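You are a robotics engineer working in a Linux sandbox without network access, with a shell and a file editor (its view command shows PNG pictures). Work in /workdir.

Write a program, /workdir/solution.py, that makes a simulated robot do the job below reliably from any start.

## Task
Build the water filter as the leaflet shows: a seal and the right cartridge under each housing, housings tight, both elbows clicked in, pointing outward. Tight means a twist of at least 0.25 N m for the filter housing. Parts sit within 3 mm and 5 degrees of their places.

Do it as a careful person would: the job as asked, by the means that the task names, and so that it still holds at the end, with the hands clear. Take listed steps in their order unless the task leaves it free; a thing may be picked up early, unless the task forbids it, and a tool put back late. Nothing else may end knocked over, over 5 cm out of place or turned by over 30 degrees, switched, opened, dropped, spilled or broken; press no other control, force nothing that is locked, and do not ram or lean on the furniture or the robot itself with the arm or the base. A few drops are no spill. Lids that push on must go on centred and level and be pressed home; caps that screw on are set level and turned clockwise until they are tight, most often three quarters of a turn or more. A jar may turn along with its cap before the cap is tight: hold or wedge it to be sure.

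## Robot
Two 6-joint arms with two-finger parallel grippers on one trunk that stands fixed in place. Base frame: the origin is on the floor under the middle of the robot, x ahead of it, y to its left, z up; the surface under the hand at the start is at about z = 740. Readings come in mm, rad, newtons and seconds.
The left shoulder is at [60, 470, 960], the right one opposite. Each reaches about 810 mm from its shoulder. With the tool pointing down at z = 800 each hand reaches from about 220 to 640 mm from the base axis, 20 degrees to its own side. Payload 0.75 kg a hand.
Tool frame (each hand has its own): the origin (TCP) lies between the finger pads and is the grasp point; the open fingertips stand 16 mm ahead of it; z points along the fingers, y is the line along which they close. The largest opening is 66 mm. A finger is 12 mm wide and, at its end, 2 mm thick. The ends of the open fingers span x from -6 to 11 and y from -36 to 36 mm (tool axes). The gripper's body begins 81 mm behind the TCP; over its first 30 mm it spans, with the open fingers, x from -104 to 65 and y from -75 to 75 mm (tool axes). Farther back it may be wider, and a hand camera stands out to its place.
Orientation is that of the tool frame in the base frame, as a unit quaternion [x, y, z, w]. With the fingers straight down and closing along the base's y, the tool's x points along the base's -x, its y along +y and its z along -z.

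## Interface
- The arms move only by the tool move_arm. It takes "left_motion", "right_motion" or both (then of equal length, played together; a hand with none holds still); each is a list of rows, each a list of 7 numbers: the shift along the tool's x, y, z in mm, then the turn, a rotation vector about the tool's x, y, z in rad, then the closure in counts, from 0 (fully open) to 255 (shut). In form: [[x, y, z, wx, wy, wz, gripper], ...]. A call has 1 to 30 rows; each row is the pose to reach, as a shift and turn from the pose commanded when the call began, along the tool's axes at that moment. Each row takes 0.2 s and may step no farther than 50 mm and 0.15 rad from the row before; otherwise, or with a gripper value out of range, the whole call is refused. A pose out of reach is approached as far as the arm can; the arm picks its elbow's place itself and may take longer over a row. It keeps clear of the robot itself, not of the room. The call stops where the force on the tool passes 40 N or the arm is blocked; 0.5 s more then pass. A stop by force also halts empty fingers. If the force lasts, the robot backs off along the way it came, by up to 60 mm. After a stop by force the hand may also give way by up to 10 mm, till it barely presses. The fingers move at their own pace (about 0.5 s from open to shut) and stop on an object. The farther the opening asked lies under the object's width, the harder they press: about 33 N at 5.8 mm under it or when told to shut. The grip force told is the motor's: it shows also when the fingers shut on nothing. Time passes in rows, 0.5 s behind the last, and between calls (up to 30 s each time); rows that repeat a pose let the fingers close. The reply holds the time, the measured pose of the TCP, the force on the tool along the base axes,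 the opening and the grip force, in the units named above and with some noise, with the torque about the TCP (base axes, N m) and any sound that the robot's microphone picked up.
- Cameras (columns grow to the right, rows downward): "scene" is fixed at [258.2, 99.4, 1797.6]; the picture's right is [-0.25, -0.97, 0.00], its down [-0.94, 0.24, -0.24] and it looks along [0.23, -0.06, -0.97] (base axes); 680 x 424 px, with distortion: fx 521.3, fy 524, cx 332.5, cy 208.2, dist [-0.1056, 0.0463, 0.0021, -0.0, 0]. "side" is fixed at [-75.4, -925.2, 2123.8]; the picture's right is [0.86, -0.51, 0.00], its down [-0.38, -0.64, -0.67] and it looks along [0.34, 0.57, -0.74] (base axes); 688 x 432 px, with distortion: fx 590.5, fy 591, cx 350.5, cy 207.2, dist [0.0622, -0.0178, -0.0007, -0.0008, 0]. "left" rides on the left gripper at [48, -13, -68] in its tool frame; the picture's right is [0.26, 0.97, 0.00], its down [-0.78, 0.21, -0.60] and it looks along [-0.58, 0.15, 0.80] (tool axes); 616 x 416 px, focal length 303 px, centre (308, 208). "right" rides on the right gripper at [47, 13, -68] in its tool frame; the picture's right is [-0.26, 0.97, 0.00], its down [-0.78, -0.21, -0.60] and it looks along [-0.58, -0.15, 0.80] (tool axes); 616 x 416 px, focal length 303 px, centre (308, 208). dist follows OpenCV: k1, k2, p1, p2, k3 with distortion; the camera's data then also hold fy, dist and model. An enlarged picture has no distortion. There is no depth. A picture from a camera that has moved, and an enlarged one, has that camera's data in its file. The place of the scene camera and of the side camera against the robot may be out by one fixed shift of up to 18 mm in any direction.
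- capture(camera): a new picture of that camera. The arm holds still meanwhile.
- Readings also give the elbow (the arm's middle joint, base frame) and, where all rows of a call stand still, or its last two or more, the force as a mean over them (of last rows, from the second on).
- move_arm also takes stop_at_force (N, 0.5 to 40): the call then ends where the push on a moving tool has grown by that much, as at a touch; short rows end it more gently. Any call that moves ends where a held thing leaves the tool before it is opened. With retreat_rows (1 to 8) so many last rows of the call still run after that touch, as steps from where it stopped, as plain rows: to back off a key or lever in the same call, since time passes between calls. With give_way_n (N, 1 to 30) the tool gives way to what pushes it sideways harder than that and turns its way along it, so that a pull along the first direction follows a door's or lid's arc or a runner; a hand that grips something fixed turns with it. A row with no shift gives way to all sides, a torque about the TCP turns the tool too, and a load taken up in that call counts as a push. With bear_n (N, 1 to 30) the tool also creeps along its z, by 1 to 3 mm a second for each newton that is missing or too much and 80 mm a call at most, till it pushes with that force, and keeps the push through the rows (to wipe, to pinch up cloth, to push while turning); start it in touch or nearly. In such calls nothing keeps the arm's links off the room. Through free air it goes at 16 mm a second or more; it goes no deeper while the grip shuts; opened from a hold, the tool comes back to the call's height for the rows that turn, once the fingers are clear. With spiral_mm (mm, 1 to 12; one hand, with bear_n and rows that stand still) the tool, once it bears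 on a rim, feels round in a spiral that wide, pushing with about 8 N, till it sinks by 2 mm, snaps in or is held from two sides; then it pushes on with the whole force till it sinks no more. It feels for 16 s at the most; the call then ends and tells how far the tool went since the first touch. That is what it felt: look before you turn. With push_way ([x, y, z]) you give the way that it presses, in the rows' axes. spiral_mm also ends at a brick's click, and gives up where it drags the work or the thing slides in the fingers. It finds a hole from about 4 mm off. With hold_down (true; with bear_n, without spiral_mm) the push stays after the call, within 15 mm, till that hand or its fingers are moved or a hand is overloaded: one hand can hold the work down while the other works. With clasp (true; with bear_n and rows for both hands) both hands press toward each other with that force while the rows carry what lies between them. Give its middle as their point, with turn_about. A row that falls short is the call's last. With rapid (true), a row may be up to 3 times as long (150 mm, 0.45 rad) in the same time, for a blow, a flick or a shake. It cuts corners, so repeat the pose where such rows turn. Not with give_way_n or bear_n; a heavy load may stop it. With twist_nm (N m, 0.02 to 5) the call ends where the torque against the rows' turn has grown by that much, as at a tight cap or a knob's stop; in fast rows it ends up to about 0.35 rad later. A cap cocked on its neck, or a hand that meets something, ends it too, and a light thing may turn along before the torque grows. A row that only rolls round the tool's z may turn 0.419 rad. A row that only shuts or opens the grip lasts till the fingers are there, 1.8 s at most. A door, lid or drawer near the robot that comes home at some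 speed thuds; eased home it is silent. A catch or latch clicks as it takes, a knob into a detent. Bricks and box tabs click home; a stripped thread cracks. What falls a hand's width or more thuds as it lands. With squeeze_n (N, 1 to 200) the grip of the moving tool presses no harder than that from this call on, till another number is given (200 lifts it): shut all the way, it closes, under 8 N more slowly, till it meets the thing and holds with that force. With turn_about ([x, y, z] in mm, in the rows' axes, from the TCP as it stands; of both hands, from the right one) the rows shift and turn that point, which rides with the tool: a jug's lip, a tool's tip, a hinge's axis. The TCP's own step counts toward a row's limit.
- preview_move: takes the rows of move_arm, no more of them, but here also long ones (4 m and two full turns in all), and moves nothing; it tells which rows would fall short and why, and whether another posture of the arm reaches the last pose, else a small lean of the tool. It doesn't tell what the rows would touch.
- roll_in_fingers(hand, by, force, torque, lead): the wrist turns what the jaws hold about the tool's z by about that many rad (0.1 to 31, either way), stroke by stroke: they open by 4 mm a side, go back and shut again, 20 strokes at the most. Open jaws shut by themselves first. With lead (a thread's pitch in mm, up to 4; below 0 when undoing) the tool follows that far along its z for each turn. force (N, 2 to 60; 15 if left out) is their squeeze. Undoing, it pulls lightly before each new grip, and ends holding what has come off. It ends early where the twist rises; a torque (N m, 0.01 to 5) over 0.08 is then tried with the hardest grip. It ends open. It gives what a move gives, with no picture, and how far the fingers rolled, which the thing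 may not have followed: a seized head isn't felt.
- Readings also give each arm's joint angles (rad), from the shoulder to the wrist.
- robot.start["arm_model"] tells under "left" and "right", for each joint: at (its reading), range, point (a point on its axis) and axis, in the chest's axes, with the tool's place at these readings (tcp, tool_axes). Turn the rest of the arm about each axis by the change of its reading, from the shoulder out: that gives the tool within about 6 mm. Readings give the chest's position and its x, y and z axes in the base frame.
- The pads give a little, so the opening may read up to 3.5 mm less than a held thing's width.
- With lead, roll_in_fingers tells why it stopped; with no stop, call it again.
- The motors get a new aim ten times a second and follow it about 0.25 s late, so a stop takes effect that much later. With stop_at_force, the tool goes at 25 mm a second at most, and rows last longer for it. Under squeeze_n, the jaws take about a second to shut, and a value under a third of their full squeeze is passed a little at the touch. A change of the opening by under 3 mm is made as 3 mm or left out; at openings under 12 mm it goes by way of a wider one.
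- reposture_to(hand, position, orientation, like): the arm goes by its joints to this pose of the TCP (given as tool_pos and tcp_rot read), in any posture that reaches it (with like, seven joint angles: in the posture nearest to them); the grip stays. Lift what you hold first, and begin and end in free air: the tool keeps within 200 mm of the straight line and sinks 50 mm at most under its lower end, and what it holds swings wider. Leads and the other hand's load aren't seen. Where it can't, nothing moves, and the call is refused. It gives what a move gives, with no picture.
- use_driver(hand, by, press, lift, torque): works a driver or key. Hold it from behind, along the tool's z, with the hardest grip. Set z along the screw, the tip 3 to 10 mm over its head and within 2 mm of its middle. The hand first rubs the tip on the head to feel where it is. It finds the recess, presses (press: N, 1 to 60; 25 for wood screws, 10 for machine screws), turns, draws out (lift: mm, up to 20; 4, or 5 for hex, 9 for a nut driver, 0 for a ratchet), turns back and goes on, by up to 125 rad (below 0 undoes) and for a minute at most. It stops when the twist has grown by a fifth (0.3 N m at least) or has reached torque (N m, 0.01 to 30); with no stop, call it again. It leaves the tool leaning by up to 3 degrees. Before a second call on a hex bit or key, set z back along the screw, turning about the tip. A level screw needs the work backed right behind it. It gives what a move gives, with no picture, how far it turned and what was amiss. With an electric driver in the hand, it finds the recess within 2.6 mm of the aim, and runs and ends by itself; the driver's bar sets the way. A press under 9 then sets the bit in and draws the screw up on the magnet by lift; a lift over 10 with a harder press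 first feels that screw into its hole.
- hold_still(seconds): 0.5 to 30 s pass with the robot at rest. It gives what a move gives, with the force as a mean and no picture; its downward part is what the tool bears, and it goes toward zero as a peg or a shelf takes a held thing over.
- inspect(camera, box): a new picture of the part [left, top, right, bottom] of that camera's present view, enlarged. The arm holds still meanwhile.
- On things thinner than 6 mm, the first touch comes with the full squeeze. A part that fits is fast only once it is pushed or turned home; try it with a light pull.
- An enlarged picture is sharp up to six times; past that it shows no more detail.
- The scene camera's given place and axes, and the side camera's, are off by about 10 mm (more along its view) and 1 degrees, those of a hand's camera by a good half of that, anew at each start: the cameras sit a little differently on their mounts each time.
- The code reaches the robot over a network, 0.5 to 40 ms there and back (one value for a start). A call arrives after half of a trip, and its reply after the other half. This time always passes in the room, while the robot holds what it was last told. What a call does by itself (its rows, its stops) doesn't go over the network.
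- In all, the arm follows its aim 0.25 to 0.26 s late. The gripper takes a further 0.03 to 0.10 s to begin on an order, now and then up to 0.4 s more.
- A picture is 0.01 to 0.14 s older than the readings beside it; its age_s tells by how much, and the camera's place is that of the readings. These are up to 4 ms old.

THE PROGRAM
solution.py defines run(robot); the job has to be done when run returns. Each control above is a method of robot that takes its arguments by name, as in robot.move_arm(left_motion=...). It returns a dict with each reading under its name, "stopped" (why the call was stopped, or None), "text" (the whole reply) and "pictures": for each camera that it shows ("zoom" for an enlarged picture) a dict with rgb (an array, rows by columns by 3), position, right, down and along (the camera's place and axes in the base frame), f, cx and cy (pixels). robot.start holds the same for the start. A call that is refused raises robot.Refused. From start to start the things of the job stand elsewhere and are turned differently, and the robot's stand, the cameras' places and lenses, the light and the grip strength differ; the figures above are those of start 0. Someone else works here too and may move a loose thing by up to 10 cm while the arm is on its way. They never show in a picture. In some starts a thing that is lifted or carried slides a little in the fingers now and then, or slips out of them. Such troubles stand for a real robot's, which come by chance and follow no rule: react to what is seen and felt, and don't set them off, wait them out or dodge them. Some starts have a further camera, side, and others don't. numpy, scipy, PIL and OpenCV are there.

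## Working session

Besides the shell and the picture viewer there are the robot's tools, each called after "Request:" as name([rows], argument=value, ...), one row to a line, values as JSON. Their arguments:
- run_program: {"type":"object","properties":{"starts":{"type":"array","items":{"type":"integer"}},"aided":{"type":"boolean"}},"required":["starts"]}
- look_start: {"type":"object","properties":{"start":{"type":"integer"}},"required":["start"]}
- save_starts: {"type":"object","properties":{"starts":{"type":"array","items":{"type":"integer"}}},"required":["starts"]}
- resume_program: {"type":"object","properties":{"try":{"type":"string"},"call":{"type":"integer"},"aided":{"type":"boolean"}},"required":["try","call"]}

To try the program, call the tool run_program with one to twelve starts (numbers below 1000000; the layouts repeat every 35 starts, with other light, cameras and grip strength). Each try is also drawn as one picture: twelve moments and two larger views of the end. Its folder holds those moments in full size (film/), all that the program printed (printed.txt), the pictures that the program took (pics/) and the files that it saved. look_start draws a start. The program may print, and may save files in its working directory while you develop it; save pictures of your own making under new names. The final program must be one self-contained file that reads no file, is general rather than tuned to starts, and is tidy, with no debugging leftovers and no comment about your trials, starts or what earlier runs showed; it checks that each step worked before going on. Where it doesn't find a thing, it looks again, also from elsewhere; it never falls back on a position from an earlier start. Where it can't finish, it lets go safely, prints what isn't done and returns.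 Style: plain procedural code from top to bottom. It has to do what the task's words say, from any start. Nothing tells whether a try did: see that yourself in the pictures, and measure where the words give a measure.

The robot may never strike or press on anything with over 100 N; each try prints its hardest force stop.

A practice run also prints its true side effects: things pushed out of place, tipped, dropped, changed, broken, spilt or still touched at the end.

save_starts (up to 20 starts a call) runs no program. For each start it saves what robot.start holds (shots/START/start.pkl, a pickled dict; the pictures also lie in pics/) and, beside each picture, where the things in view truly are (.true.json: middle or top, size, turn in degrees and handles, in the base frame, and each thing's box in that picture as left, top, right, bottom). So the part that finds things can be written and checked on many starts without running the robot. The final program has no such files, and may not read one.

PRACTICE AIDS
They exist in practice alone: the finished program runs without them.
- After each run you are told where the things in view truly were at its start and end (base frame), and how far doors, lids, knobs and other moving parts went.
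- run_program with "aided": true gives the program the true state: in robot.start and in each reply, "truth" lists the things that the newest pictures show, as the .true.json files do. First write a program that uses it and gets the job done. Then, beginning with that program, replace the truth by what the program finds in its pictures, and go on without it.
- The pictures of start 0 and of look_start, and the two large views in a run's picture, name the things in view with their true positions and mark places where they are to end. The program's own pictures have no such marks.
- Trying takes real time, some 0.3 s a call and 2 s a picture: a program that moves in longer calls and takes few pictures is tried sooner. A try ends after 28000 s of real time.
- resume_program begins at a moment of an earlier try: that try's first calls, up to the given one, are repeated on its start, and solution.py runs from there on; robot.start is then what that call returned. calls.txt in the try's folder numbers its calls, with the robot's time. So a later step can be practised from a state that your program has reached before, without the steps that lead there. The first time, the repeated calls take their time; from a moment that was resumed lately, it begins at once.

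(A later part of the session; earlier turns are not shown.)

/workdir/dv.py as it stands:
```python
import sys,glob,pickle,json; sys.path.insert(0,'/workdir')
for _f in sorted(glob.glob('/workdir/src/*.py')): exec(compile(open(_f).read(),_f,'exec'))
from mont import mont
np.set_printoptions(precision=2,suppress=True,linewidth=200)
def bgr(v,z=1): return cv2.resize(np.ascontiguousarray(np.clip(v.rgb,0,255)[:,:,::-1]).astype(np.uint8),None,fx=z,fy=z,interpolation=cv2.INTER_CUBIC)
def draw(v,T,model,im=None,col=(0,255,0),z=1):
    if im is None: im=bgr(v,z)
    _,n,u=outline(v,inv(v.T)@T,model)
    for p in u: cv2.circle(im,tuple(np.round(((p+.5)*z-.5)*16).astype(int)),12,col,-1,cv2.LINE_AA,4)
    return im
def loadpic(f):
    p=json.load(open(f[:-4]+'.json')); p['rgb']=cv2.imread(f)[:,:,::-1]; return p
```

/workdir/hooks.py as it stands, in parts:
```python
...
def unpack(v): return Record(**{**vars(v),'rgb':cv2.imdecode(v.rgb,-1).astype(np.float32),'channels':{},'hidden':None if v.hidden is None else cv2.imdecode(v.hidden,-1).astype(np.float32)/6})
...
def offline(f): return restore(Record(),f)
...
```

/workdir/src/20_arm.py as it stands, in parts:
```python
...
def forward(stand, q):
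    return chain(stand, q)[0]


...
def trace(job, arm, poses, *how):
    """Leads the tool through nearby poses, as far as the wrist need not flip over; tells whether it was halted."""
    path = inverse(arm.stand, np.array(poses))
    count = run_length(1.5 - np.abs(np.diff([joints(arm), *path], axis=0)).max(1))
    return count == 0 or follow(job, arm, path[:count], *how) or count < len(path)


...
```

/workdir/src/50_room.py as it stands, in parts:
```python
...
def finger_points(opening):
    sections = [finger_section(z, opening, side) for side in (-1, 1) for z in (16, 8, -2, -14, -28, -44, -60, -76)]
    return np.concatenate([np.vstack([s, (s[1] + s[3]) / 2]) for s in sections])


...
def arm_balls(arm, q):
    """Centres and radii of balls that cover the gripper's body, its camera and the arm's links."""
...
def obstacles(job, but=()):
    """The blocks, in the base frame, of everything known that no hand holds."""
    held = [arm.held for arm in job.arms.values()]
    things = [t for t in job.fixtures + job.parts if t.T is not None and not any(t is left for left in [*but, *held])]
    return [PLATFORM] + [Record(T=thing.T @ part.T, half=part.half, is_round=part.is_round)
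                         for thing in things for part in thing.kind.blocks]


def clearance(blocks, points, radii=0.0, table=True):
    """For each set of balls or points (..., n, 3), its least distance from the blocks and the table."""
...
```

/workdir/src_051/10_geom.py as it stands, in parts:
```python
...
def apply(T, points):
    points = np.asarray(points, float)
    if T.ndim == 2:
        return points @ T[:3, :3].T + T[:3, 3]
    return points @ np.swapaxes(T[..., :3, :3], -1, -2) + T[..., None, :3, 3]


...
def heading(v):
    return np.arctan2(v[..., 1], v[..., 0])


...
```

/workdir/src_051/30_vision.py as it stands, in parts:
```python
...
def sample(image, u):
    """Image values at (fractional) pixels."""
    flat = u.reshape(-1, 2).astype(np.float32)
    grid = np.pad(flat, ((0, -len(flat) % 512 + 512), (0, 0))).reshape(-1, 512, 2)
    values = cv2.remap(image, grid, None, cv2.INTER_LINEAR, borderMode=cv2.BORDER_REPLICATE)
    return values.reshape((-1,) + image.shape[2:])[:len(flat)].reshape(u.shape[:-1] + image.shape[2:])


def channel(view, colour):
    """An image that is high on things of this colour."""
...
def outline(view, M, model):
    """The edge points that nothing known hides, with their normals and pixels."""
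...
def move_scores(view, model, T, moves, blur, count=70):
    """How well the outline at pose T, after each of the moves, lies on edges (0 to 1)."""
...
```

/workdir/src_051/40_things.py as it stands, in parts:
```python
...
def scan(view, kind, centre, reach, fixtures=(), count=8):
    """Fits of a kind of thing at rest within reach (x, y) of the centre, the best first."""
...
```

```bash
cd /workdir; sed -n 270,300p runs/052_start1006/log.txt | cut -c1-200; grep -n "fit1[4-9]\|study\|ATTEMPT" runs/052_start1003/log.txt | sed -n 1,24p | cut -c1-220; cat src/88_elbows.py
```

```text
  glide c706 short -0.1 [ 0.5 -1.1  1.  -0.  -0.2 -0.2] F [-5.6  8.   3.7]
  shut c707 -> 33.3 28.9
  is_loose c708 True 6.4 [3.4, -4.9, -6.9]
  bear c712 7.0 False [ 2.   -2.2   4.4  -0.08  0.01 -0.07] [484.9  94.7 784.2] hd 89.7 33.3 
  bear c713 12.0 False [-1.4   1.5  13.1  -0.07 -0.1   0.09] [485.3  94.5 783.9] hd 89.7 33.3 
  bear c714 16.0 False [-1.6   1.5  17.6  -0.12 -0.2  -0.07] [485.5  94.5 783.9] hd 90.0 33.3 
  bear c715 20.0 False [ 1.4  -1.9  19.2  -0.2   0.02 -0.17] [485.5  94.7 783.9] hd 90.2 33.3 
   # 716  ['heard: snap']
  bear c716 24.0 False [-2.5   4.8  23.7  -0.15 -0.17  0.09] [485.8  94.6 783. ] hd 90.1 33.2 
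  is_loose c718 False 0.1 [9.7, -6.8, -13.9]
 press_home c718 True
  fit48 c722 fit_at_seat share 0.96 n 92 moved [-0.3  0.4 -1.8] [ 0.3 -0.2  0.8] lean 0.3 hd 90.3 
 click_in c722 True
 fasten c722 True
ATTEMPT blue elbow at the outlet try 1 c728 t1311 real 1854 waited 1727
 plan c728 blue elbow [ 449. -491.  748.] lean 85 right tilt 40 w 34.0 roll False cost 6.7 to [ 483. -203.  788.] final True
  fit49 c731 look_at share 0.99 n 137 moved [ 0.   1.9 -0.4] [-0.  -0.6  1.5] lean 90.6 hd -118.6 
   # 738 stopped in row 2 (right hand): the force on the tool passed its limit at 55 N (the readings are from after the stop) []
  glide c738 short 10.5 [ 6.9 -6.6 -5.4 -0.2 -0.7 -1.2] F [0.9 1.1 1.9] STALL clear -2.7
  look_out c742 right True [-50.  17. 192.]
  look_out c744 right True [-128.   96.  118.]
  fit50 c745 anyhow share 0.91 n 238 at [ 448.6 -488.7  749.6] par 39 lean 90.5 hd -118.3 
 study c745 blue elbow True [ 449. -489.  749.]
 pick c745 False
ATTEMPT blue elbow at the outlet try 2 c750 t1344 real 1894 waited 1763
 plan c750 blue elbow [ 449. -489.  750.] lean 91 right tilt 50 w 34.0 roll False cost 8.3 to [ 483. -203.  788.] final True
  fit51 c753 look_at share 1.00 n 139 moved [-0.3 -0.1 -0.1] [ 0.  -0.4 -0. ] lean 90.8 hd -118.3 
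  glide c760 short -0.3 [ 0.1  0.2  0.4  0.1 -0.   0. ] F [-4.3  0.5  5.7]
  shut c761 -> 33.0 29.3
 pick c762 True
  look_out c766 left True [-224.  105.  106.]
4:ATTEMPT seal at the inlet end try 1 c45 t126 real 230 waited 134
14:ATTEMPT seal at the inlet end try 2 c75 t163 real 286 waited 188
28:ATTEMPT seal at the middle try 1 c106 t201 real 343 waited 243
41:ATTEMPT seal at the outlet end try 1 c142 t245 real 411 waited 309
55:ATTEMPT softener cartridge at the outlet end try 1 c173 t282 real 468 waited 364
64:  fit14 c195 look_at_load share 0.80 n 114 moved [-0.1 -0.3 -0.2] [-0.2  0.2 -0.1] lean 0.5  
69:  fit15 c210 fit_at_seat share 0.75 n 119 moved [-0.3 -0.9  0.8] [0.1 0.1 3.7] lean 0.2  
71:ATTEMPT carbon cartridge at the middle try 1 c218 t340 real 545 waited 440
73:  fit16 c220 look_at share 0.32 n 43 moved [ 8.5  3.8 -0. ] [ 0.  -0.  -3.6] lean 90.0  
77:  fit17 c224 anyhow share 0.20 n 60 at [ 523.6 -567.3  755.6] par 71 lean 56.3 hd -1.8 
78: study c224 carbon cartridge False [ 497. -576.  761.]
81:ATTEMPT carbon cartridge at the middle try 2 c231 t358 real 579 waited 464
84:  fit18 c233 look_at share 0.05 n 2 moved [-2.7 -1.1  0. ] [ 0. -0. -0.] lean 0.0  
88:  fit19 c238 anyhow share 0.46 n 95 at [524.  -28.5 793.1] par 43 lean 21.3 hd 124.3 
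89: study c238 carbon cartridge False [536. -26. 831.]
92:ATTEMPT carbon cartridge at the middle try 3 c245 t395 real 630 waited 503
108:ATTEMPT sediment cartridge at the inlet end try 1 c285 t458 real 710 waited 582
124:ATTEMPT housing at the outlet end try 1 c329 t517 real 789 waited 658
129: study c334 housing True [656. 169. 768.]
175:ATTEMPT housing at the middle try 1 c445 t746 real 1101 waited 964
221:ATTEMPT housing at the inlet end try 1 c557 t968 real 1407 waited 1266
263:ATTEMPT red elbow at the inlet try 1 c661 t1183 real 1692 waited 1548
274:ATTEMPT red elbow at the inlet try 2 c691 t1221 real 1743 waited 1598
330:ATTEMPT blue elbow at the outlet try 1 c843 t1439 real 2026 waited 1876


# ---------------------------------------------------------------- clicking an elbow in
# An elbow swivels in its port only until it has clicked, so it is aimed first and pressed last.

AIMED = np.radians(3.5)
# Grasps cost the more, the less the hand's camera sees of the branch: from above, from the side or end on.
SWIVEL_GRASPS = [make_grasp([8 * (k % 2), 0, 18.1], tool_axes(tilt, k * np.pi / 2, roll), [PAD, 0, 10],
                            34 if k % 2 else 18, k % 2 if roll else 5 - 2 * (k % 2))
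                 for k in range(4) for tilt in np.radians([20, 25, 30, 40, 50, 60]) for roll in ROLLS]


def off_aim(elbow, seat):
    """By how much the elbow has to be turned to point outward."""
    return wrap(heading(seat[:3, 0]) - heading(elbow.T[:3, 0]))


def plan_swivel(job, elbow, seat):
    """The arm and grasp that can turn the elbow farthest toward its aim, and that turn; or None."""
    error = off_aim(elbow, seat)
    turns = np.linspace(0, error, int(abs(error) / NOTCH) + 2)
    poses = unspun(shifted(seat, 2 * UP), elbow.T) @ pose(R=spin(2, turns))
    blocks, best = obstacles(job, [elbow]), (np.inf, None)
    for arm in job.arms.values():
        for grasp in SWIVEL_GRASPS:
            costs = stance_costs(job, arm, blocks, poses @ grasp.T, grasp.width, 20)
            costs[1:][np.abs(np.diff(inverse(arm.stand, poses @ grasp.T), axis=0)).max(1) > 0.6] = np.inf
            costs = np.maximum.accumulate(costs) + 10 * np.abs(error - turns) + 4 * (turns != error) + grasp.cost
            costs[0] = np.inf
            cost = costs.min() + setback(elbow, arm.hand, grasp)
            if cost < best[0]:
                best = (cost, Record(arm=arm, grasp=grasp, turn=turns[costs.argmin()]))
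    return best[1]


def is_loose(job, arm):
    """Tells by a light pull whether the gripped elbow still comes out of its port."""
    start = tool(arm)
    lift(job, arm, 7)
    return tool(arm)[2, 3] - start[2, 3] > 3.3


def swivel(job, arm, stance, centre, turn):
    """Turns the gripped elbow about its port, step by step and a little lifted."""
    for angle in np.linspace(0, turn, int(abs(turn) / 0.2) + 3):
        T = turned(shifted(stance, 3 * UP), spin(2, angle), centre)
        if trace(job, arm, [T], 0.5, 0):
            return
        correct(arm, difference(T, tool(arm)))


def press_home(job, arm):
    """Presses the gripped elbow down, ever harder, till it clicks; tells whether it then stands a light pull."""
    for force in (7, 12, 16, 20, 24, 27, 30, 32, 34):
        if bear(job, arm, force * UP) or "snap" in job.report or not holds(arm):
            break
    ease(job, arm)
    return holds(arm) and not is_loose(job, arm)


def pull_out(job, arm, goal):
    """Pulls an elbow that has clicked in pointing amiss out of its port, and sets it in again."""
    start = tool(arm)
    for force in range(6, 34, 3):
        halted = bear(job, arm, -force * UP)
        if halted or tool(arm)[2, 3] - start[2, 3] > 8:
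            break
    ease(job, arm)
    if tool(arm)[2, 3] - start[2, 3] < 8:
        return True
    lift(job, arm, 20)
    return set_down(job, arm, goal)


def click_in(job, elbow, seat, goal):
    """Aims an elbow that stands in its port and clicks it in; tells whether it is fast and points outward."""
    measured, elbow.failed = False, []
    for _ in range(9):
        move = plan_swivel(job, elbow, seat) if is_at(elbow, seat) else None
        if move is None:
            return False
        arm, grasp, before = move.arm, move.grasp, unspun(shifted(seat, 2 * UP), elbow.T)
        elbow.failed.append(move)
        if not come_before(job, arm, before @ grasp.T):
            continue
        if not sight_on_seat(masked(job, hand_view(job, arm), [elbow]), elbow, seat) and not measured:
            measured = look_at_seat(job, elbow, seat)
            if not measured:
                return False
            continue
        elbow.T = unspun(pose(elbow.T[:3, 3]), elbow.T)
        error, as_planned = off_aim(elbow, seat), abs(off_aim(elbow, before)) < 0.2
        if as_planned and not take_hold(job, arm, elbow, grasp, elbow.T @ grasp.T):
            continue
        elbow.failed.pop()
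        if not as_planned:
            continue
        stance, measured = tool(arm), False
        if not is_loose(job, arm):
            elbow.fast = abs(error) < AIMED
            if not elbow.fast and not pull_out(job, arm, goal):
                put_aside(job, arm)
                return False
        else:
            swivel(job, arm, stance, elbow.T[:3, 3], np.clip(error, -abs(move.turn) - 0.2, abs(move.turn) + 0.2))
            elbow.fast = abs(error) < 2 * AIMED and press_home(job, arm)
        let_go(job, arm)
        if elbow.T is None:
            return False
        if elbow.fast:
            seen = sight_on_seat(masked(job, hand_view(job, arm), [elbow]), elbow, seat)
            if not seen and not look_at_seat(job, elbow, seat):
                return False
            if is_at(elbow, seat) and abs(off_aim(elbow, seat)) < AIMED:
                return True
    return False
```

```bash
cd /workdir; cat src/80_handling.py
```

```text
# ---------------------------------------------------------------- close looks

def fit_near(view, kind, poses, moves, prior, covariance):
    """Fit of a thing in a close view, begun from the best of the poses after the best of the moves.

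    What the thing's apparent size says of its distance is believed only in part.
    """
    ray = apply(prior, kind.middle) - view.T[:3, 3]
    pixels_per_mm = view.f[0] / norm(ray)
    start = best_start(view, kind.model, poses, moves, round(max(0.8, 0.7 * pixels_per_mm), 1))
    spreads = max(1.1, 0.45 * pixels_per_mm) * np.array([4, 3, 2, 1.5, 1.2, 1, 1])
    depth = np.r_[0.012 * ray, 0, 0, 0]
    loose = covariance + np.outer(depth, depth)
    fit = fit_pose([view], kind.model, start, loose, spreads, prior)
    fit.T = moved(prior, covariance @ np.linalg.solve(loose, difference(fit.T, prior)))
    return fit


def fit_loose(view, kind, poses, moves, prior, covariance):
    """The same; where that explains little, a long thing is also sought farther along its own axis."""
    fits = [fit_near(view, kind, poses, moves, prior, covariance)]
    if kind in LONG and fits[0].share < 0.75:
        for slide in pose(np.outer([-36, -18, 18, 36], UP)):
            fit = fit_near(view, kind, [T @ slide for T in poses], moves, prior @ slide,
                           covariance + doubt(prior, prior, 8 * UP, 0))
            if fit.share > max(0.7, fits[0].share + 0.2):
                fits.append(fit)
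    return max(fits, key=lambda fit: fit.share * fit.count)


def is_good(fit):
    return fit.share > 0.5 and fit.count > 25


def hex_turns(kind, poses):
    """The poses, for a housing with its six-sided head turned in all the ways that look different."""
    return [T @ pose(R=spin(2, a)) for T in poses for a in fan(3 if kind is HOUSING else 1, np.pi / 3)]


def look_at_board(job, view):
    """Corrects the parts board's pose by what a close view shows of it."""
    board = job.fixtures[2]
    if board.T is not None:
        spreads = view.f[0] / norm(view.T[:3, 3] - board.T[:3, 3]) * np.array([6, 5, 4, 3, 2, 1.2, 0.8]) + 0.5
        fit = fit_pose([view], BOARD.model, board.T, doubt(board.T, board.T, [6, 6, 0.3], [1e-3, 1e-3, 0.03]), spreads)
        if is_good(fit):
            board.T = fit.T


def look_at(job, arm, thing):
    """Measures with the hand's camera where a thing rests; tells whether it is about where and as it was thought."""
    view = masked(job, hand_view(job, arm), [thing])
    look_at_board(job, view)
    kind, T = thing.kind, thing.T
    if kind in ELBOWS and not thing.studied:
        T = laid_flat(kind, T, job.fixtures)
    poses = [turned(T, spin(2, a), middle(thing)) for a in ((0,) if lean(T) < 0.5 else (-0.2, -0.1, 0, 0.1, 0.2))]
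    shallow = 1 + unit(middle(thing) - view.T[:3, 3])[2]
    covariance = rest_doubt(kind, T, 4 if kind in ELBOWS else 10) + doubt(T, np.eye(4), [0, 0, 5 * shallow], 0)
    fit = fit_loose(view, kind, hex_turns(kind, poses), pose(grid((14, 14, 0), 2)), T, covariance)
    found = is_good(fit) and (thing.studied or fit.share > 0.7 or kind in LONG)
    if found:
        thing.former, thing.T = thing.T, fit.T
    return found or thing.studied and kind is HOUSING and fit.share > 0.25


def look_out(job, arm, target, thing, postures=(), afresh=False, steep=False):
    """Takes a free hand to where it has a clear view of the target; tells whether it got there.

    It keeps out of the way of the other arm, also in the postures that this is yet to take.
    """
    other = other_arm(job, arm)
    q = viewpoints(job, arm, target, (200, 260, 330, 420), (0.1, 0.4, 0.7), 30, 0.15)
    for posture in postures:
        q = q[apart(*arm_spheres(arm, q), other, posture) > 45] if len(q) else q
    if not len(q):
        return False
    rays = (forward(arm.stand, q) @ arm.mount)[:, :3, 3] - target
    points = target + unit(rays)[:, None] * np.linspace(35, norm(rays), 24).T[..., None]
    bare = Record(**{**vars(other), "held": None})
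    free = np.minimum(clearance(obstacles(job, [thing]), points, table=False), apart(points, 0, bare, joints(other)))
    across = np.abs(unit(rays) @ tool(other)[:3, 1]) if other.held else 1
    as_now = np.maximum(unit(rays) @ unit((tool(arm) @ arm.mount)[:3, 3] - target) - 0.8, 0) / 0.2
    slope = 10 * (0.93 - unit(rays)[:, 2]) if steep else 2 * (unit(rays)[:, 2] - 0.6)
    cost = (3 * np.maximum(1 - free / 25, 0) + 2 * (1 - across) + norm(rays) / 200 + 2.5 * afresh * as_now
            + 0.15 * np.abs(q - joints(arm)).max(1) + np.maximum(slope, 0))
    return any(travel(job, arm, posture) for posture in q[np.argsort(cost)[:3]])


def close_view(job, arm, points, but):
    """An enlarged view of these points by a hand's camera, set right by what it shows of the manifold."""
    whole = as_view(job.robot.start["pictures"][arm.hand], tool(arm) @ arm.mount)
    u, size = project(whole, points), np.array(whole.rgb.shape[1::-1])
    half = size / 2 * np.clip(((np.ptp(u, axis=0) + 40) / size).max(), 0.25, 1)
    centre = np.clip((u.min(0) + u.max(0)) / 2, half, size - half)
    view = masked(job, enlarge(job, arm.hand, np.r_[centre - half, centre + half], whole.T), but)
    T = job.manifold.T
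    hidden = view.hidden.copy()
    for thing in but:
        hide_behind(view, thing.T, thing.kind.model.pieces)
    spreads = view.f[0] / whole.f[0] * np.array([3, 2, 1.5, 1, 0.8]) + 0.5
    fit = fit_pose([view], MANIFOLD, T, doubt(T, view.T, 0.5, 0.004), spreads)
    if fit.share > 0.45 and fit.count > 25:
        view.T = T @ inv(fit.T) @ view.T
    view.hidden = hidden
    return view


def study(job, thing, centre):
    """Looks from two sides for a thing that may lie anyhow near the centre; tells whether it is there."""
    kind = thing.kind
    arm = min(job.arms.values(), key=lambda arm: norm(shoulder(arm) - centre))
    park(job, other_arm(job, arm))
    size = norm(surface_points(kind) - kind.middle).max() + 20
    thing.T, views = None, []
    for k in range(2):
        if look_out(job, arm, centre, thing, afresh=k > 0, steep=k == 0):
            views.append(close_view(job, arm, centre + size * np.vstack([np.eye(3), -np.eye(3)]), []))
            look_at_board(job, views[-1])
    fit = fit_anyhow(views, kind, centre) if len(views) == 2 else None
    thing.studied = fit is not None and fit.share > 0.6 and fit.count > 80 and room_for(job, thing, fit.T) > -8
    if thing.studied:
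        thing.T = fit.T
    else:
        thing.not_at.append(centre)
    return thing.studied


def look_at_load(job, arm, goal):
    """Measures how the held thing sits in the fingers, with the camera of the hand that watches."""
    thing, T = arm.held, tool(arm)
    prior = thing.T = T @ arm.hold
    if goal.watcher is arm:
        view = masked(job, hand_view(job, arm), [thing])
    else:
        points = np.vstack([apply(prior, surface_points(thing.kind)), goal.T[:3, 3]])
        view = close_view(job, goal.watcher, points, [thing])
    pinch = T @ pose(arm.grasp.contact)
    poses = [turned(prior, rot(a * T[:3, 1]), pinch[:3, 3]) for a in (0, -0.08, 0.08, -0.2, 0.2, -0.4, 0.4)]
    covariance = doubt(prior, pinch, [4, 0.7, 4], [0.02, 0.15, 0.02])
    covariance += doubt(prior, prior, 0, [0, 0, 0.3 * (thing.kind is HOUSING)])
    fit = fit_loose(view, thing.kind, poses, pose(grid((10, 0, 10), 2) @ T[:3, :3].T), prior, covariance)
    if is_good(fit):
        arm.hold = inv(T) @ fit.T
    return is_good(fit)


def is_at(part, seat):
    """Whether the part is on this seat, though perhaps not home yet."""
    return (part.T is not None and lean(part.T) < 0.12 and norm(part.T[:2, 3] - seat[:2, 3]) < 5
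            and abs(part.T[2, 3] - seat[2, 3]) < 14)


def is_home(part, seat):
    error = difference(part.T, seat)
    return norm(error[:2]) < 2.8 and error[2] < 2.2 and lean(part.T) < 0.06


def fit_at_seat(view, kind, seat):
    """Fit of a part that was put on its seat, and may have stayed higher up or askew."""
    if kind in ELBOWS:
        hide_behind(view, seat, [lathe((11.5, -16), (11.5, 1))])
        poses = [seat @ pose([0, 0, 2], spin(2, a)) for a in fan(36)]
        start = best_start(view, kind.model, poses, pose(grid((3, 3, 3), 1.5)), 2.0)
        prior = unspun(poses[0], start)
        return fit_near(view, kind, [start], np.eye(4)[None], prior, doubt(prior, prior, 1.5, [0.03, 0.03, 0.3]))
    if kind is SEAL:
        hide_behind(view, seat, [lathe((23, 0), (23, BOSS - 2), (21.5, BOSS)), lathe((6, BOSS), (5, SPIGOT))])
    covariance = doubt(seat, seat, [1.5, 1.5, 5], [0.05, 0.05, 0.3] if kind is SEAL else [0.015, 0.015, 0.3])
    return fit_near(view, kind, hex_turns(kind, [seat]), pose(grid((2, 2, 8), 2) + [0, 0, 6]), seat, covariance)


def boss_is_bare(view, seat):
    """Whether the view shows nothing dark on top of the boss that a seal is to lie round."""
    points = apply(seat, np.vstack([circle(radius, BOSS, 48) for radius in (10, 13, 16, 19, 21)]))
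    u = project(view, points)
    shown = sample(view.hidden, u) > apply(inv(view.T), points)[:, 2]
    darkness = sample(channel(view, "black"), u)[shown]
    return shown.mean() > 0.7 and np.sum(darkness > np.median(darkness) + 0.65) < 3


def sight_on_seat(view, part, seat):
    """Takes the part's pose from a view of its seat; tells whether it shows clearly, an elbow not end on."""
    if part.kind is SEAL and not boss_is_bare(view, seat):
        return False
    fit = fit_at_seat(view, part.kind, seat)
    end_on = part.kind in ELBOWS and abs(unit(view.T[:3, 3] - apply(fit.T, part.kind.middle)) @ fit.T[:3, 0]) > 0.68
    clear = is_good(fit) and not end_on and fit.share > (0.8 if part.kind is SEAL else 0.6)
    if clear:
        part.T = fit.T
    return clear


def look_at_seat(job, part, seat):
    """Looks how a part sits on its seat; tells whether it is there or close by.

    Where the first view is unclear or shows the part amiss, it looks from other sides.
    """
    points = apply(seat, surface_points(part.kind))
    arms = sorted(job.arms.values(), key=lambda arm: norm(tool(arm)[:3, 3] - seat[:3, 3]))
    part.T = seat
    for k, arm in enumerate([arms[0], arms[0], arms[1]]):
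        if k:
            park(job, other_arm(job, arm))
        if (look_out(job, arm, points.mean(0), part, afresh=k > 0, steep=part.kind in ELBOWS)
                and sight_on_seat(close_view(job, arm, points, [part]), part, seat)
                and (k > 0 or part.kind in ELBOWS or is_home(part, seat))):
            return True
    return study(job, part, middle(part))


# ---------------------------------------------------------------- picking up and putting down

def holds(arm):
    return max(arm.grasp.width - 6, 1.5) < arm.width < arm.grasp.width + 4


def back_off(job, arm):
    trace(job, arm, [tool(arm) @ pose([0, 0, -d]) for d in (0.3 * BACK, BACK)], 0.4)


def lift(job, arm, height):
    """Raises the tool straight up."""
    trace(job, arm, [shifted(tool(arm), z * UP) for z in np.linspace(0, height, int(height / 20) + 2)[1:]], 0.3)


def come_before(job, arm, stance):
    """Brings the open hand to where it can go straight in to the stance; tells whether it got there."""
    park(job, other_arm(job, arm))
    if arm.width < OPEN - 2:
        set_opening(job, arm, OPEN)
    return stance is not None and travel(job, arm, inverse(arm.stand, stance @ pose([0, 0, -BACK])))


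def take_hold(job, arm, thing, grasp, stance):
    """Goes in to the stance and shuts the fingers; tells whether they hold the thing."""
    arm.grasp, arm.closure = grasp, closure_for(opening_for(grasp.width))
    short = glide(job, arm, stance @ pose([0, 0, -0.8 * BACK]), stance, stall=9, tolerance=1.5)
    if short < (3.5 if thing.kind is SEAL else 6.5):
        set_opening(job, arm, 0, squeeze_n=200)
        if holds(arm):
            arm.held, arm.hold = thing, inv(tool(arm)) @ thing.T
            thing.former, thing.studied = None, False
            arm.hold[1, 3] -= apply(inv(tool(arm)) @ stance, grasp.contact)[1]
            return True
    let_go(job, arm)
    return False


def let_go(job, arm):
    """Opens the fingers and backs off. A thing that has slipped out of them counts as lost."""
    if arm.held:
        arm.held.T = tool(arm) @ arm.hold if holds(arm) else None
    set_opening(job, arm, opening_for(arm.grasp.width))
    arm.held = None
    back_off(job, arm)
    set_opening(job, arm, OPEN)


def pick(job, thing, leg):
    """Takes a thing up with the leg's grasp; tells whether the hand holds it."""
    arm, grasp, before = leg.arm, leg.grasp, above_table(thing)
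    stance = best_stance(job, arm, thing, before, grasp.T, grasp.width, 35, np.zeros(1 if thing.kind in ELBOWS else 72))
    if not come_before(job, arm, stance):
        return False
    if not look_at(job, arm, thing):
        study(job, thing, middle(thing))
        return False
    found = (thing.T if thing.kind in ELBOWS else unspun(thing.T, before)) @ inv(before) @ stance
    if norm(difference(found, stance) * np.repeat([1, 50], 3)) > 14:
        return False
    if not take_hold(job, arm, thing, grasp, found):
        study(job, thing, middle(thing))
        return False
    lift(job, arm, 35)
    return True


def lower(job, arm, goal, stance):
    """Brings the held thing down by the goal's stages, watched where they say so; tells whether it got there."""
    levelled = tool(arm)
    for k, (high, low) in enumerate(zip(goal.stages, goal.stages[1:])):
        if k < goal.looks and not look_at_load(job, arm, goal) and goal.wary:
            return False
        load = levelled @ arm.hold
        level_enough = k > 0 and norm(load[:3, 2] - goal.T[:3, 2]) < 0.012
        levelled = (pose(goal.T[:3, 3], load[:3, :3]) if level_enough else unspun(goal.T, load)) @ inv(arm.hold)
        if not holds(arm) or norm(difference(levelled, stance) * np.repeat([1, 100], 3)) > 20:
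            return False
        step = 16 if high - low > 50 else 7 if high - low > 16 else 4
        over = low + glide(job, arm, shifted(levelled, high * UP), shifted(levelled, low * UP), step, max(step, 6),
                           np.inf if low == goal.stages[-1] else 0.6)
        if over > low + 7:
            break
    return over < goal.slack and holds(arm)


def set_down(job, arm, goal):
    """Brings the held thing down on the goal, in a few tries; tells whether it is there."""
    thing, top = arm.held, goal.stages[0]
    for k in range(5 if goal.final else 1):
        stance = best_stance(job, arm, thing, goal.T, inv(arm.hold), arm.grasp.width, top, goal.turn_cost(72))
        if stance is None or not holds(arm):
            return False
        if not travel(job, arm, inverse(arm.stand, shifted(stance, top * UP))):
            park(job, other_arm(job, arm))
            continue
        goal.watcher, goal.wary = arm if thing.kind is SEAL and k == 0 else other_arm(job, arm), k < 3
        if goal.looks and goal.watcher is not arm:
            look_out(job, goal.watcher, goal.T[:3, 3] + 0.6 * top * UP, thing, [inverse(arm.stand, stance)], k > 0)
        if lower(job, arm, goal, stance):
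            return True
        sunk = goal.T[2, 3] + top - (tool(arm) @ arm.hold)[2, 3]
        if sunk > 6 and holds(arm):
            lift(job, arm, sunk)
    return False


def put_aside(job, arm):
    """Gets rid of the held thing by putting it down on a free part of the table."""
    thing = arm.held
    park(job, other_arm(job, arm))
    for T in stopovers(job, thing):
        if not holds(arm) or set_down(job, arm, table_goal(thing, T)):
            break
    let_go(job, arm)
```

```bash
cd /workdir; cat src/70_grasps.py | sed -n 1,135p; grep "^search" runs/052_start1003/log.txt | cut -c1-700
```

```text
# ---------------------------------------------------------------- grasps and plans

BACK = 55.0      # from how far the fingers come in along their own axis
REGRASP = 6.0    # what it costs to put a thing down on the way
ROLLS = (0.0, np.pi)


def make_grasp(point, R, contact, width, cost):
    """The tool, with axes R, has its contact point on this point of the thing."""
    return Record(T=pose(np.array(point, float) - R @ contact, R), contact=contact, width=width, cost=cost)


def body_grasps(width, heights):
    """Grasps across a round body; heights maps each height of the grasp to its cost."""
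    return [make_grasp([0, 0, z], tool_axes(tilt, 0, roll), [PAD, 0, 3], width, cost + 0.5 * (roll > 0))
            for z, cost in heights.items() for tilt in np.radians(np.arange(0, 141, 10)) for roll in ROLLS
            if z + 55 * (tilt > 1) > 80]


def seal_grasps():
    """Grasps by a seal's wall, with the lowest corner of the fingertips a little under its middle."""
    grasps = []
    for depth, cost in ((3.2, 0.0), (1.7, 2.0)):
        for tilt in np.radians(np.arange(0, 51, 10)):
            for roll in ROLLS:
                R = tool_axes(tilt, 0, roll)
                share = min(tilt / 0.6, 1)
                corner, lift = [PAD + 5 * np.cos(roll) * share, 0, 16], 5 * np.sin(tilt) * (1 - share)
                grasps += [make_grasp([0, side * 26.3, 2 - depth + lift], R, corner, 4.0,
                                      cost + 0.5 * (roll > 0) + 4 * tilt ** 2 / depth) for side in (-1, 1)]
    return grasps


def elbow_grasps(step=10, skews=(-0.4, 0, 0.4), slants=np.zeros((1, 3))):
    """Grasps from either side of an elbow: from end to end of its branch or stem, or else across one of them.

    Skews turn the grasps across about their limb; slants (rotation vectors) set the others askew.
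    """
    grasps, swap, contact = [], spin(1, np.pi / 2), [PAD, 0, 11.7]
    for side, roll in product((np.pi / 2, -np.pi / 2), ROLLS):
        extra = 0.5 * (roll > 0)
        for tilt, slant in product(np.radians(np.arange(30, 151, step)), slants):
            R, cost = rot(slant) @ tool_axes(tilt, side, roll), extra + 12 * norm(slant)
            grasps += [make_grasp([8, 0, 18.1], R, contact, 34 + 4 * norm(slant), cost),
                       make_grasp([0, 0, 6.15], swap @ R, contact, 43.7, 1.5 + cost)]
        for tilt, skew in product(np.radians(np.arange(85, 146, 1.5 * step)), skews):
            R, S = tool_axes(tilt, side + skew, roll), swap @ tool_axes(np.pi - tilt, side + skew, roll)
            grasps += [make_grasp([0, 0, 3.5], R, contact, 18, 3.5 + extra),
                       make_grasp([16.5, 0, 18.1], S, contact, 15.7, 3 + extra)]
    return grasps


def grasps_of(kind):
    if kind is SEAL:
        return seal_grasps()
    if kind is HOUSING:
        return body_grasps(55.2, {104: 0.0, 75: 1.0, 40: 1.5})
    return elbow_grasps() if kind in ELBOWS else body_grasps(41, {82: 0.0, 55: 1.5})


def opening_for(width):
    return np.minimum(OPEN, width + np.where(width < 10, 9, 14))


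def stance_costs(job, arm, blocks, T, width, rise):
    """How awkward each tool pose is for taking or leaving a thing; infinite where it won't do.

    From each pose the tool has to get out both ways: back along its axis, and up by rise.
    """
    shape, T = T.shape[:-2], T.reshape(-1, 4, 4)
    openings = np.broadcast_to(opening_for(width), shape).ravel()
    cost = np.full(len(T), np.inf)
    chosen = np.flatnonzero((T[:, 2, 2] < -0.25) & (np.abs(T[:, 2, 1]) < 0.6))
    ways = np.stack([T[chosen], T[chosen] @ pose([0, 0, -BACK]), shifted(T[chosen], rise * UP)], 1)
    q = inverse(arm.stand, ways)
    good = (slack(q).min(1) > 0) & (np.ptp(q, axis=1).max(1) < 1.0)
    chosen, ways, q = chosen[good], ways[good], q[good]
    if len(chosen):
        fingers = finger_points(OPEN)
        at_tip = fingers[:, 2] > -5
        fingers = fingers + (openings[chosen, None, None] - OPEN) / 2 * np.sign(fingers) * [0, 1, 0]
        tips = clearance(blocks, apply(ways[:, 0], fingers[:, at_tip]))
        rest = np.minimum(clearance(blocks, *arm_balls(arm, q)),
                          clearance(blocks, apply(ways, fingers[:, None, ~at_tip]))).min(1)
        cost[chosen] = np.where((tips > -1.5) & (rest > 2), (
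            2 * np.maximum(1 - tips / 5, 0) + 8 * np.maximum(-tips, 0) + 5 * np.maximum(1 - rest / 16, 0) ** 2
            + 4 * np.maximum(1 - slack(q).min(1) / 0.25, 0) ** 2 + 10 * T[chosen, 2, 1] ** 2
            + 1.5 * (1 + T[chosen, 2, 2]) + 0.15 * q[:, 0, 3] ** 2 + 0.03 * q[:, 0, 5] ** 2), np.inf)
    return cost.reshape(shape)


def spins(count):
    return pose(R=spin(2, wrap(fan(count))))


def grasp_costs(job, thing, grasps, T, turns, rise=35, turn_cost=0.0):
    """For each hand and grasp, the cost of holding the thing at pose T, turned about its axis as suits best."""
    blocks = obstacles(job, [thing])
    poses = T @ turns @ np.array([g.T for g in grasps])[:, None]
    widths = np.array([[g.width] for g in grasps])
    return np.array([(stance_costs(job, arm, blocks, poses, widths, rise) + turn_cost).min(1)
                     for arm in job.arms.values()])


def stopovers(job, thing, rests=None):
    """Poses on free parts of the table in which a thing may be put down on its way: at rest, or else as given."""
    spots = grid((60, 300, 0), 30) + np.r_[job.manifold.T[0, 3] - 175, 0, TABLE]
    blocks = obstacles(job, [thing])
    room = np.min([[np.min(norm(apply(part.T, cuboid(-part.half, part.half) * [1, t, 1])[:, :2] - spot[:2]))
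                    for spot in spots] for part in blocks for t in (0, 0.5, 1)], 0)
    chosen = []
    for spot in spots[np.argsort(0.12 * np.abs(spots[:, 1]) - np.minimum(room, 130))]:
        if len(chosen) < 4 and all(norm(spot - other) > 100 for other in chosen):
            chosen.append(spot)
    if rests is None:
        rests = thing.kind.rests
        rests = rests[::2] if thing.kind in ELBOWS else rests[:1] + rests[1::len(rests) // 12 or 1]
    poses = [shifted(rest, spot * [1, 1, 0]) for spot in chosen for rest in rests]
    return [T for T in poses if room_for(job, thing, T) > 20]


def lowest(thing):
    return apply(thing.T, surface_points(thing.kind))[:, 2].min()


def above_table(thing):
    """The thing's pose, raised if as measured it would sink into the table."""
    return shifted(thing.T, max(0, TABLE - lowest(thing) - 0.3) * UP)


def setback(thing, hand, grasp):
    """What speaks against a grasp from the tries that failed: the more, the more alike they were."""
    return sum((norm(grasp.T[:3, 3] - move.grasp.T[:3, 3]) < 12) * (abs(grasp.width - move.grasp.width) < 3)
search1 c8 [('leaflet', ([817.0, 34.0, 810.0], 0.72)), ('board', ([602.0, -297.0, 740.0], 0.71)), ('housing', ([645.0, 296.0, 805.0], 0.78)), ('housing', ([637.0, 437.0, 805.0], 0.77)), ('housing', ([665.0, 155.0, 768.0], 0.73)), ('sediment cartridge', ([468.0, 451.0, 791.0], 0.62)), ('carbon cartridge', ([505.0, -589.0, 761.0], 0.42)), ('softener cartridge', ([433.0, 274.0, 791.0], 0.77)), ('red elbow', ([747.0, -452.0, 748.0], 0.7)), ('blue elbow', ([715.0, -377.0, 749.0], 0.53)), ('seal', ([541.0, -238.0, 760.0], 0.73)), ('seal', ([617.0, -256.0, 760.0], 0.72)), ('seal', ([576.0, -322.0, 761.0], 0.71))]
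search2 c231 [('carbon cartridge', ([536.0, -26.0, 831.0], 0.29))]
search3 c245 [('carbon cartridge', ([450.0, 204.0, 791.0], 0.42))]
```

```bash
cd /workdir; cat > t_s.py <<'EOF'
from hooks import *
job=offline('runs/052_start1006/state_a728.pkl')
tr=pickle.load(open('runs/052_start1006/trace.pkl','rb'))
arm=job.arms['right']
el=[p for p in job.parts if p.kind is ELBOWS[1]][0]
bl=obstacles(job,[el])
for t in tr:
    if 731<=t[0]<=739:
        q=t[7]+arm.offsets; T=forward(arm.stand,q); c,r=arm_balls(arm,q)
        per=np.array([clearance(bl,c[None,i:i+1],r[i:i+1])[0] for i in range(len(c))])
        i=per.argmin()
        print(t[0],T[:3,3].round(1),'z',T[:3,2].round(2),'F',t[6][:3],'q',q.round(2),'ball',i,c[i].round(),r[i],'clear %.1f'%per[i],'table',(c[:,2]-r).min().round()-740,'fing',clearance(bl,apply(T,finger_points(50))[None]).round(1))
print(job.fixtures[2].T[:3,3],np.degrees(heading(job.fixtures[2].T[:3,0])))
EOF
python t_s.py; sed -n 728,740p runs/052_start1006/calls.txt
```

```text
732 [ 399.  -469.9  781.2] z [ 0.7  -0.35 -0.63] F [-2.8 -1.6  6. ] q [ 0.33  0.44  2.6  -2.29  0.83 -0.03] ball 11 [ 281. -406.  787.] 30.0 clear 16.8 table 17.0 fing [28.4]
733 [ 404.8 -472.8  777.1] z [ 0.7  -0.35 -0.63] F [-4.1 -0.2  4.4] q [ 0.31  0.47  2.58 -2.31  0.83 -0.02] ball 11 [ 287. -409.  782.] 30.0 clear 12.5 table 12.0 fing [24.4]
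734 [ 411.  -474.4  772.2] z [ 0.7  -0.34 -0.63] F [-4.7 -0.1  5.2] q [ 0.3   0.49  2.56 -2.33  0.83 -0.02] ball 11 [ 293. -410.  778.] 30.0 clear 7.8 table 8.0 fing [19.4]
735 [ 416.8 -475.7  767.6] z [ 0.7  -0.35 -0.63] F [-4.6  0.2  5.2] q [ 0.28  0.51  2.54 -2.35  0.83 -0.01] ball 11 [ 299. -411.  773.] 30.0 clear 3.2 table 3.0 fing [14.7]
736 [ 422.6 -478.1  762.9] z [ 0.7  -0.34 -0.63] F [-4.8  0.7  4.8] q [ 0.27  0.53  2.51 -2.36  0.82 -0.01] ball 11 [ 305. -414.  769.] 30.0 clear -1.0 table -1.0 fing [10.]
737 [ 424.4 -479.3  760.2] z [ 0.69 -0.34 -0.64] F [-12.4   1.3  24. ] q [ 0.25  0.54  2.51 -2.39  0.81 -0.01] ball 11 [ 306. -416.  767.] 30.0 clear -2.8 table -3.0 fing [7.2]
[ 584.76 -385.54  739.79] -87.04709435914293
728 1310.8 s inspect
729 1317.4 s move_arm
730 1318.7 s move_arm
731 1318.7 s capture
732 1320.0 s move_arm
733 1320.9 s move_arm
734 1321.8 s move_arm
735 1322.7 s move_arm
736 1323.7 s move_arm
737 1324.7 s move_arm
738 1325.7 s move_arm
739 1326.8 s move_arm
740 1328.5 s move_arm
```

```bash
cd /workdir; grep -n "take_hold" src/*.py; cat src/85_housings.py; cat > t_c.py <<'EOF'
from hooks import *
job=offline('runs/052_start1003/state_a218.pkl')
v=unpack(pickle.load(open('runs/052_start1003/sv01.pkl','rb')))
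k=CARTRIDGES[1]
fits=scan(v,k,WORK_AREA.mean(0), np.ptp(WORK_AREA, axis=0)[:2] / 2)
im=bgr(v); image=channel(v,'black'); print('median',np.median(image[::8,::8]))
tiles=[]
for f in fits[:6]:
    _,_,u=outline(v,inv(v.T)@f.T,k.model)
    inside = np.concatenate([u + share * (u.mean(0) - u) for share in (0.15, 0.3, 0.5)])
    outside = np.concatenate([u - share * (u.mean(0) - u) for share in (0.3, 0.5)])
    print(apply(f.T,k.middle).round(),'score %.2f share %.2f edge %.2f'%(f.score,f.share,move_scores(v,k.model,f.T,np.eye(4)[None],0.8,200)[0]),'in',np.percentile(sample(image,inside),75),'out',np.median(sample(image,outside)))
    c=u.mean(0).astype(int); z=3
    b=draw(v,f.T,k.model,z=z); b=cv2.copyMakeBorder(b,200,200,200,200,0)
    tiles.append(b[c[1]*z+50:c[1]*z+350,c[0]*z+50:c[0]*z+350])
cv2.imwrite('v/m.jpg',np.vstack([np.hstack(tiles[:3]),np.hstack(tiles[3:6])]))
EOF
python t_c.py
```

```text
src/80_handling.py:237:def take_hold(job, arm, thing, grasp, stance):
src/80_handling.py:274:    if not take_hold(job, arm, thing, grasp, found):
src/88_elbows.py:93:        if as_planned and not take_hold(job, arm, elbow, grasp, elbow.T @ grasp.T):


# ---------------------------------------------------------------- screwing a housing on

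THREAD_START, THREAD_END = 11.0, 4.0    # height of the housing's rim over the manifold's top
LEAD = 2.3                              # how far it sinks in one turn
NOTCH = np.radians(6)                   # step of a stroke
STIFF, TIGHT, AMPLE = 0.36, 0.47, 0.7   # twists in N m as read; the joints' friction makes up some 0.18 of them


def cone(job, arm, housing, T, turns):
    """The postures of tool pose T turned about the housing's axis, and the room that each has to spare."""
    centre = pose(housing.T[:3, 3])
    poses = centre @ pose(R=spin(2, turns)) @ inv(centre) @ T
    q = inverse(arm.stand, poses)
    blocks = obstacles(job, [housing])
    room = np.minimum(clearance(blocks, apply(poses, finger_points(OPEN))), clearance(blocks, *arm_balls(arm, q)) - 3)
    return q, np.minimum(room - 3, 100 * (slack(q) - 0.1))


def plan_stroke(job, housing):
    """The arm, and the tool pose with which the longest clockwise stroke begins; the stroke's length."""
    best = (-np.inf, None)
    turns = -NOTCH * np.arange(90)
    for arm in job.arms.values():
        for tilt in np.radians([10, 15, 20, 25, 30, 40]):
            for roll in ROLLS:
                T = pose(housing.T[:3, 3]) @ make_grasp([0, 0, 110], tool_axes(tilt, 0, roll), [PAD, 0, 5], 0, 0).T
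                q, spare = cone(job, arm, housing, T, turns)
                way_out = cone(job, arm, housing, T @ pose([0, 0, -BACK]), turns)[1] > -3
                for k in np.flatnonzero((spare > 0)[:60] & way_out[:60]):
                    count = min(run_length(spare[k:]), 25)
                    merit = count - 6 * tilt + 0.3 * min(spare[k:k + count].min(), 12) - 4 * np.ptp(q[k:k + count, 3])
                    if merit > best[0] and count > 3:
                        best = (merit, (arm, turned(T, spin(2, turns[k]), housing.T[:3, 3]), count))
    return best[1]


def stroke(job, arm, housing, count):
    """Turns the gripped housing clockwise by up to so many notches; returns the turn and whether it got stiff."""
    start = tool(arm)
    q, spare = cone(job, arm, housing, shifted(start, -2.5 * UP), -NOTCH * np.arange(1, count))
    count = run_length(spare + 4)
    stiff = count > 0 and (follow(job, arm, q[:count], twist_nm=0.23) or arm.wrench[5] > STIFF)
    return max(wrap(heading(start[:3, 1]) - heading(tool(arm)[:3, 1])), 0), stiff


def nip_up(job, arm, housing):
    """Turns the gripped housing on in small steps till the twist is ample; returns the greatest twist."""
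    most = 0.0
    for q in cone(job, arm, housing, tool(arm), -np.radians(1.5) * np.arange(1, 8))[0]:
        halted = follow(job, arm, [q], rest=2)
        most = max(most, arm.wrench[5])
        if halted or most > AMPLE:
            break
    ease(job, arm)
    return most


def catch_thread(job, arm):
    """Pulls lightly on a housing; returns how far it rose.

    One that has dropped past the start of its thread turns freely, and comes up till the thread takes it.
    """
    set_opening(job, arm, 0, squeeze_n=200)
    before = tool(arm)
    for _ in range(2):
        lift(job, arm, 5)
    ease(job, arm)
    if tool(arm)[2, 3] - before[2, 3] > THREAD_START - THREAD_END:
        glide(job, arm, tool(arm), shifted(before, 2 * UP), 4, 6)
    return tool(arm)[2, 3] - before[2, 3]


def screw_on(job, housing):
    """Screws a housing that stands on its thread down by strokes; tells whether it got tight.

    The strokes use a light grip that slips rather than strain the thread; the last bit takes the full grip.
    """
    found = plan_stroke(job, housing)
    if found is None:
        return False
    arm, start, count = found
    if not come_before(job, arm, start):
        return False
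    glide(job, arm, start @ pose([0, 0, -0.8 * BACK]), start, 12, 8, 1.5)
    if housing.T[2, 3] - job.manifold.T[2, 3] < THREAD_END + 3:
        start = shifted(start, catch_thread(job, arm) * UP)
    gone, stiff, tight, twists = 0.0, False, False, []
    while gone < 9 * np.pi and sum(most > STIFF for most in twists) < 6:
        set_opening(job, arm, 0, squeeze_n=200 if stiff else 24)
        if not 48 < arm.width < 60:
            break
        if stiff:
            twists.append(nip_up(job, arm, housing))
            turn, stiff = 0.1, twists[-1] > STIFF
            tight = twists[-1] > AMPLE or len(twists) > 1 and min(twists[-2:]) > TIGHT
        else:
            turn, stiff = stroke(job, arm, housing, count)
        if tight:
            break
        set_opening(job, arm, OPEN)
        gone += max(turn, 0.3)
        start = shifted(start, -turn / (2 * np.pi) * LEAD * UP * (gone < 6 * np.pi))
        follow(job, arm, cone(job, arm, housing, start, -np.linspace(turn, 0, int(turn / 0.25) + 2))[0][1:])
    set_opening(job, arm, OPEN)
    glide(job, arm, start, start @ pose([0, 0, -BACK]), 12, 10)
    guess_aim(arm)
    return tight
median -6.2084723
[ 505. -589.  761.] score 0.42 share 0.54 edge 0.42 in -5.6594844 out -5.9567804
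[ 504. -589.  761.] score 0.40 share 0.51 edge 0.40 in -5.6595993 out -5.937313
[450. 181. 791.] score 0.39 share 0.70 edge 0.39 in -6.0590653 out -6.203981
[ 269. -678.  761.] score 0.31 share 0.43 edge 0.31 in -5.5425315 out -5.7828875
[ 267. -621.  761.] score 0.25 share 0.34 edge 0.25 in -5.6515675 out -5.7697225
[ 547. -265.  761.] score 0.11 share 0.37 edge 0.24 in -6.1426353 out -6.242656
```

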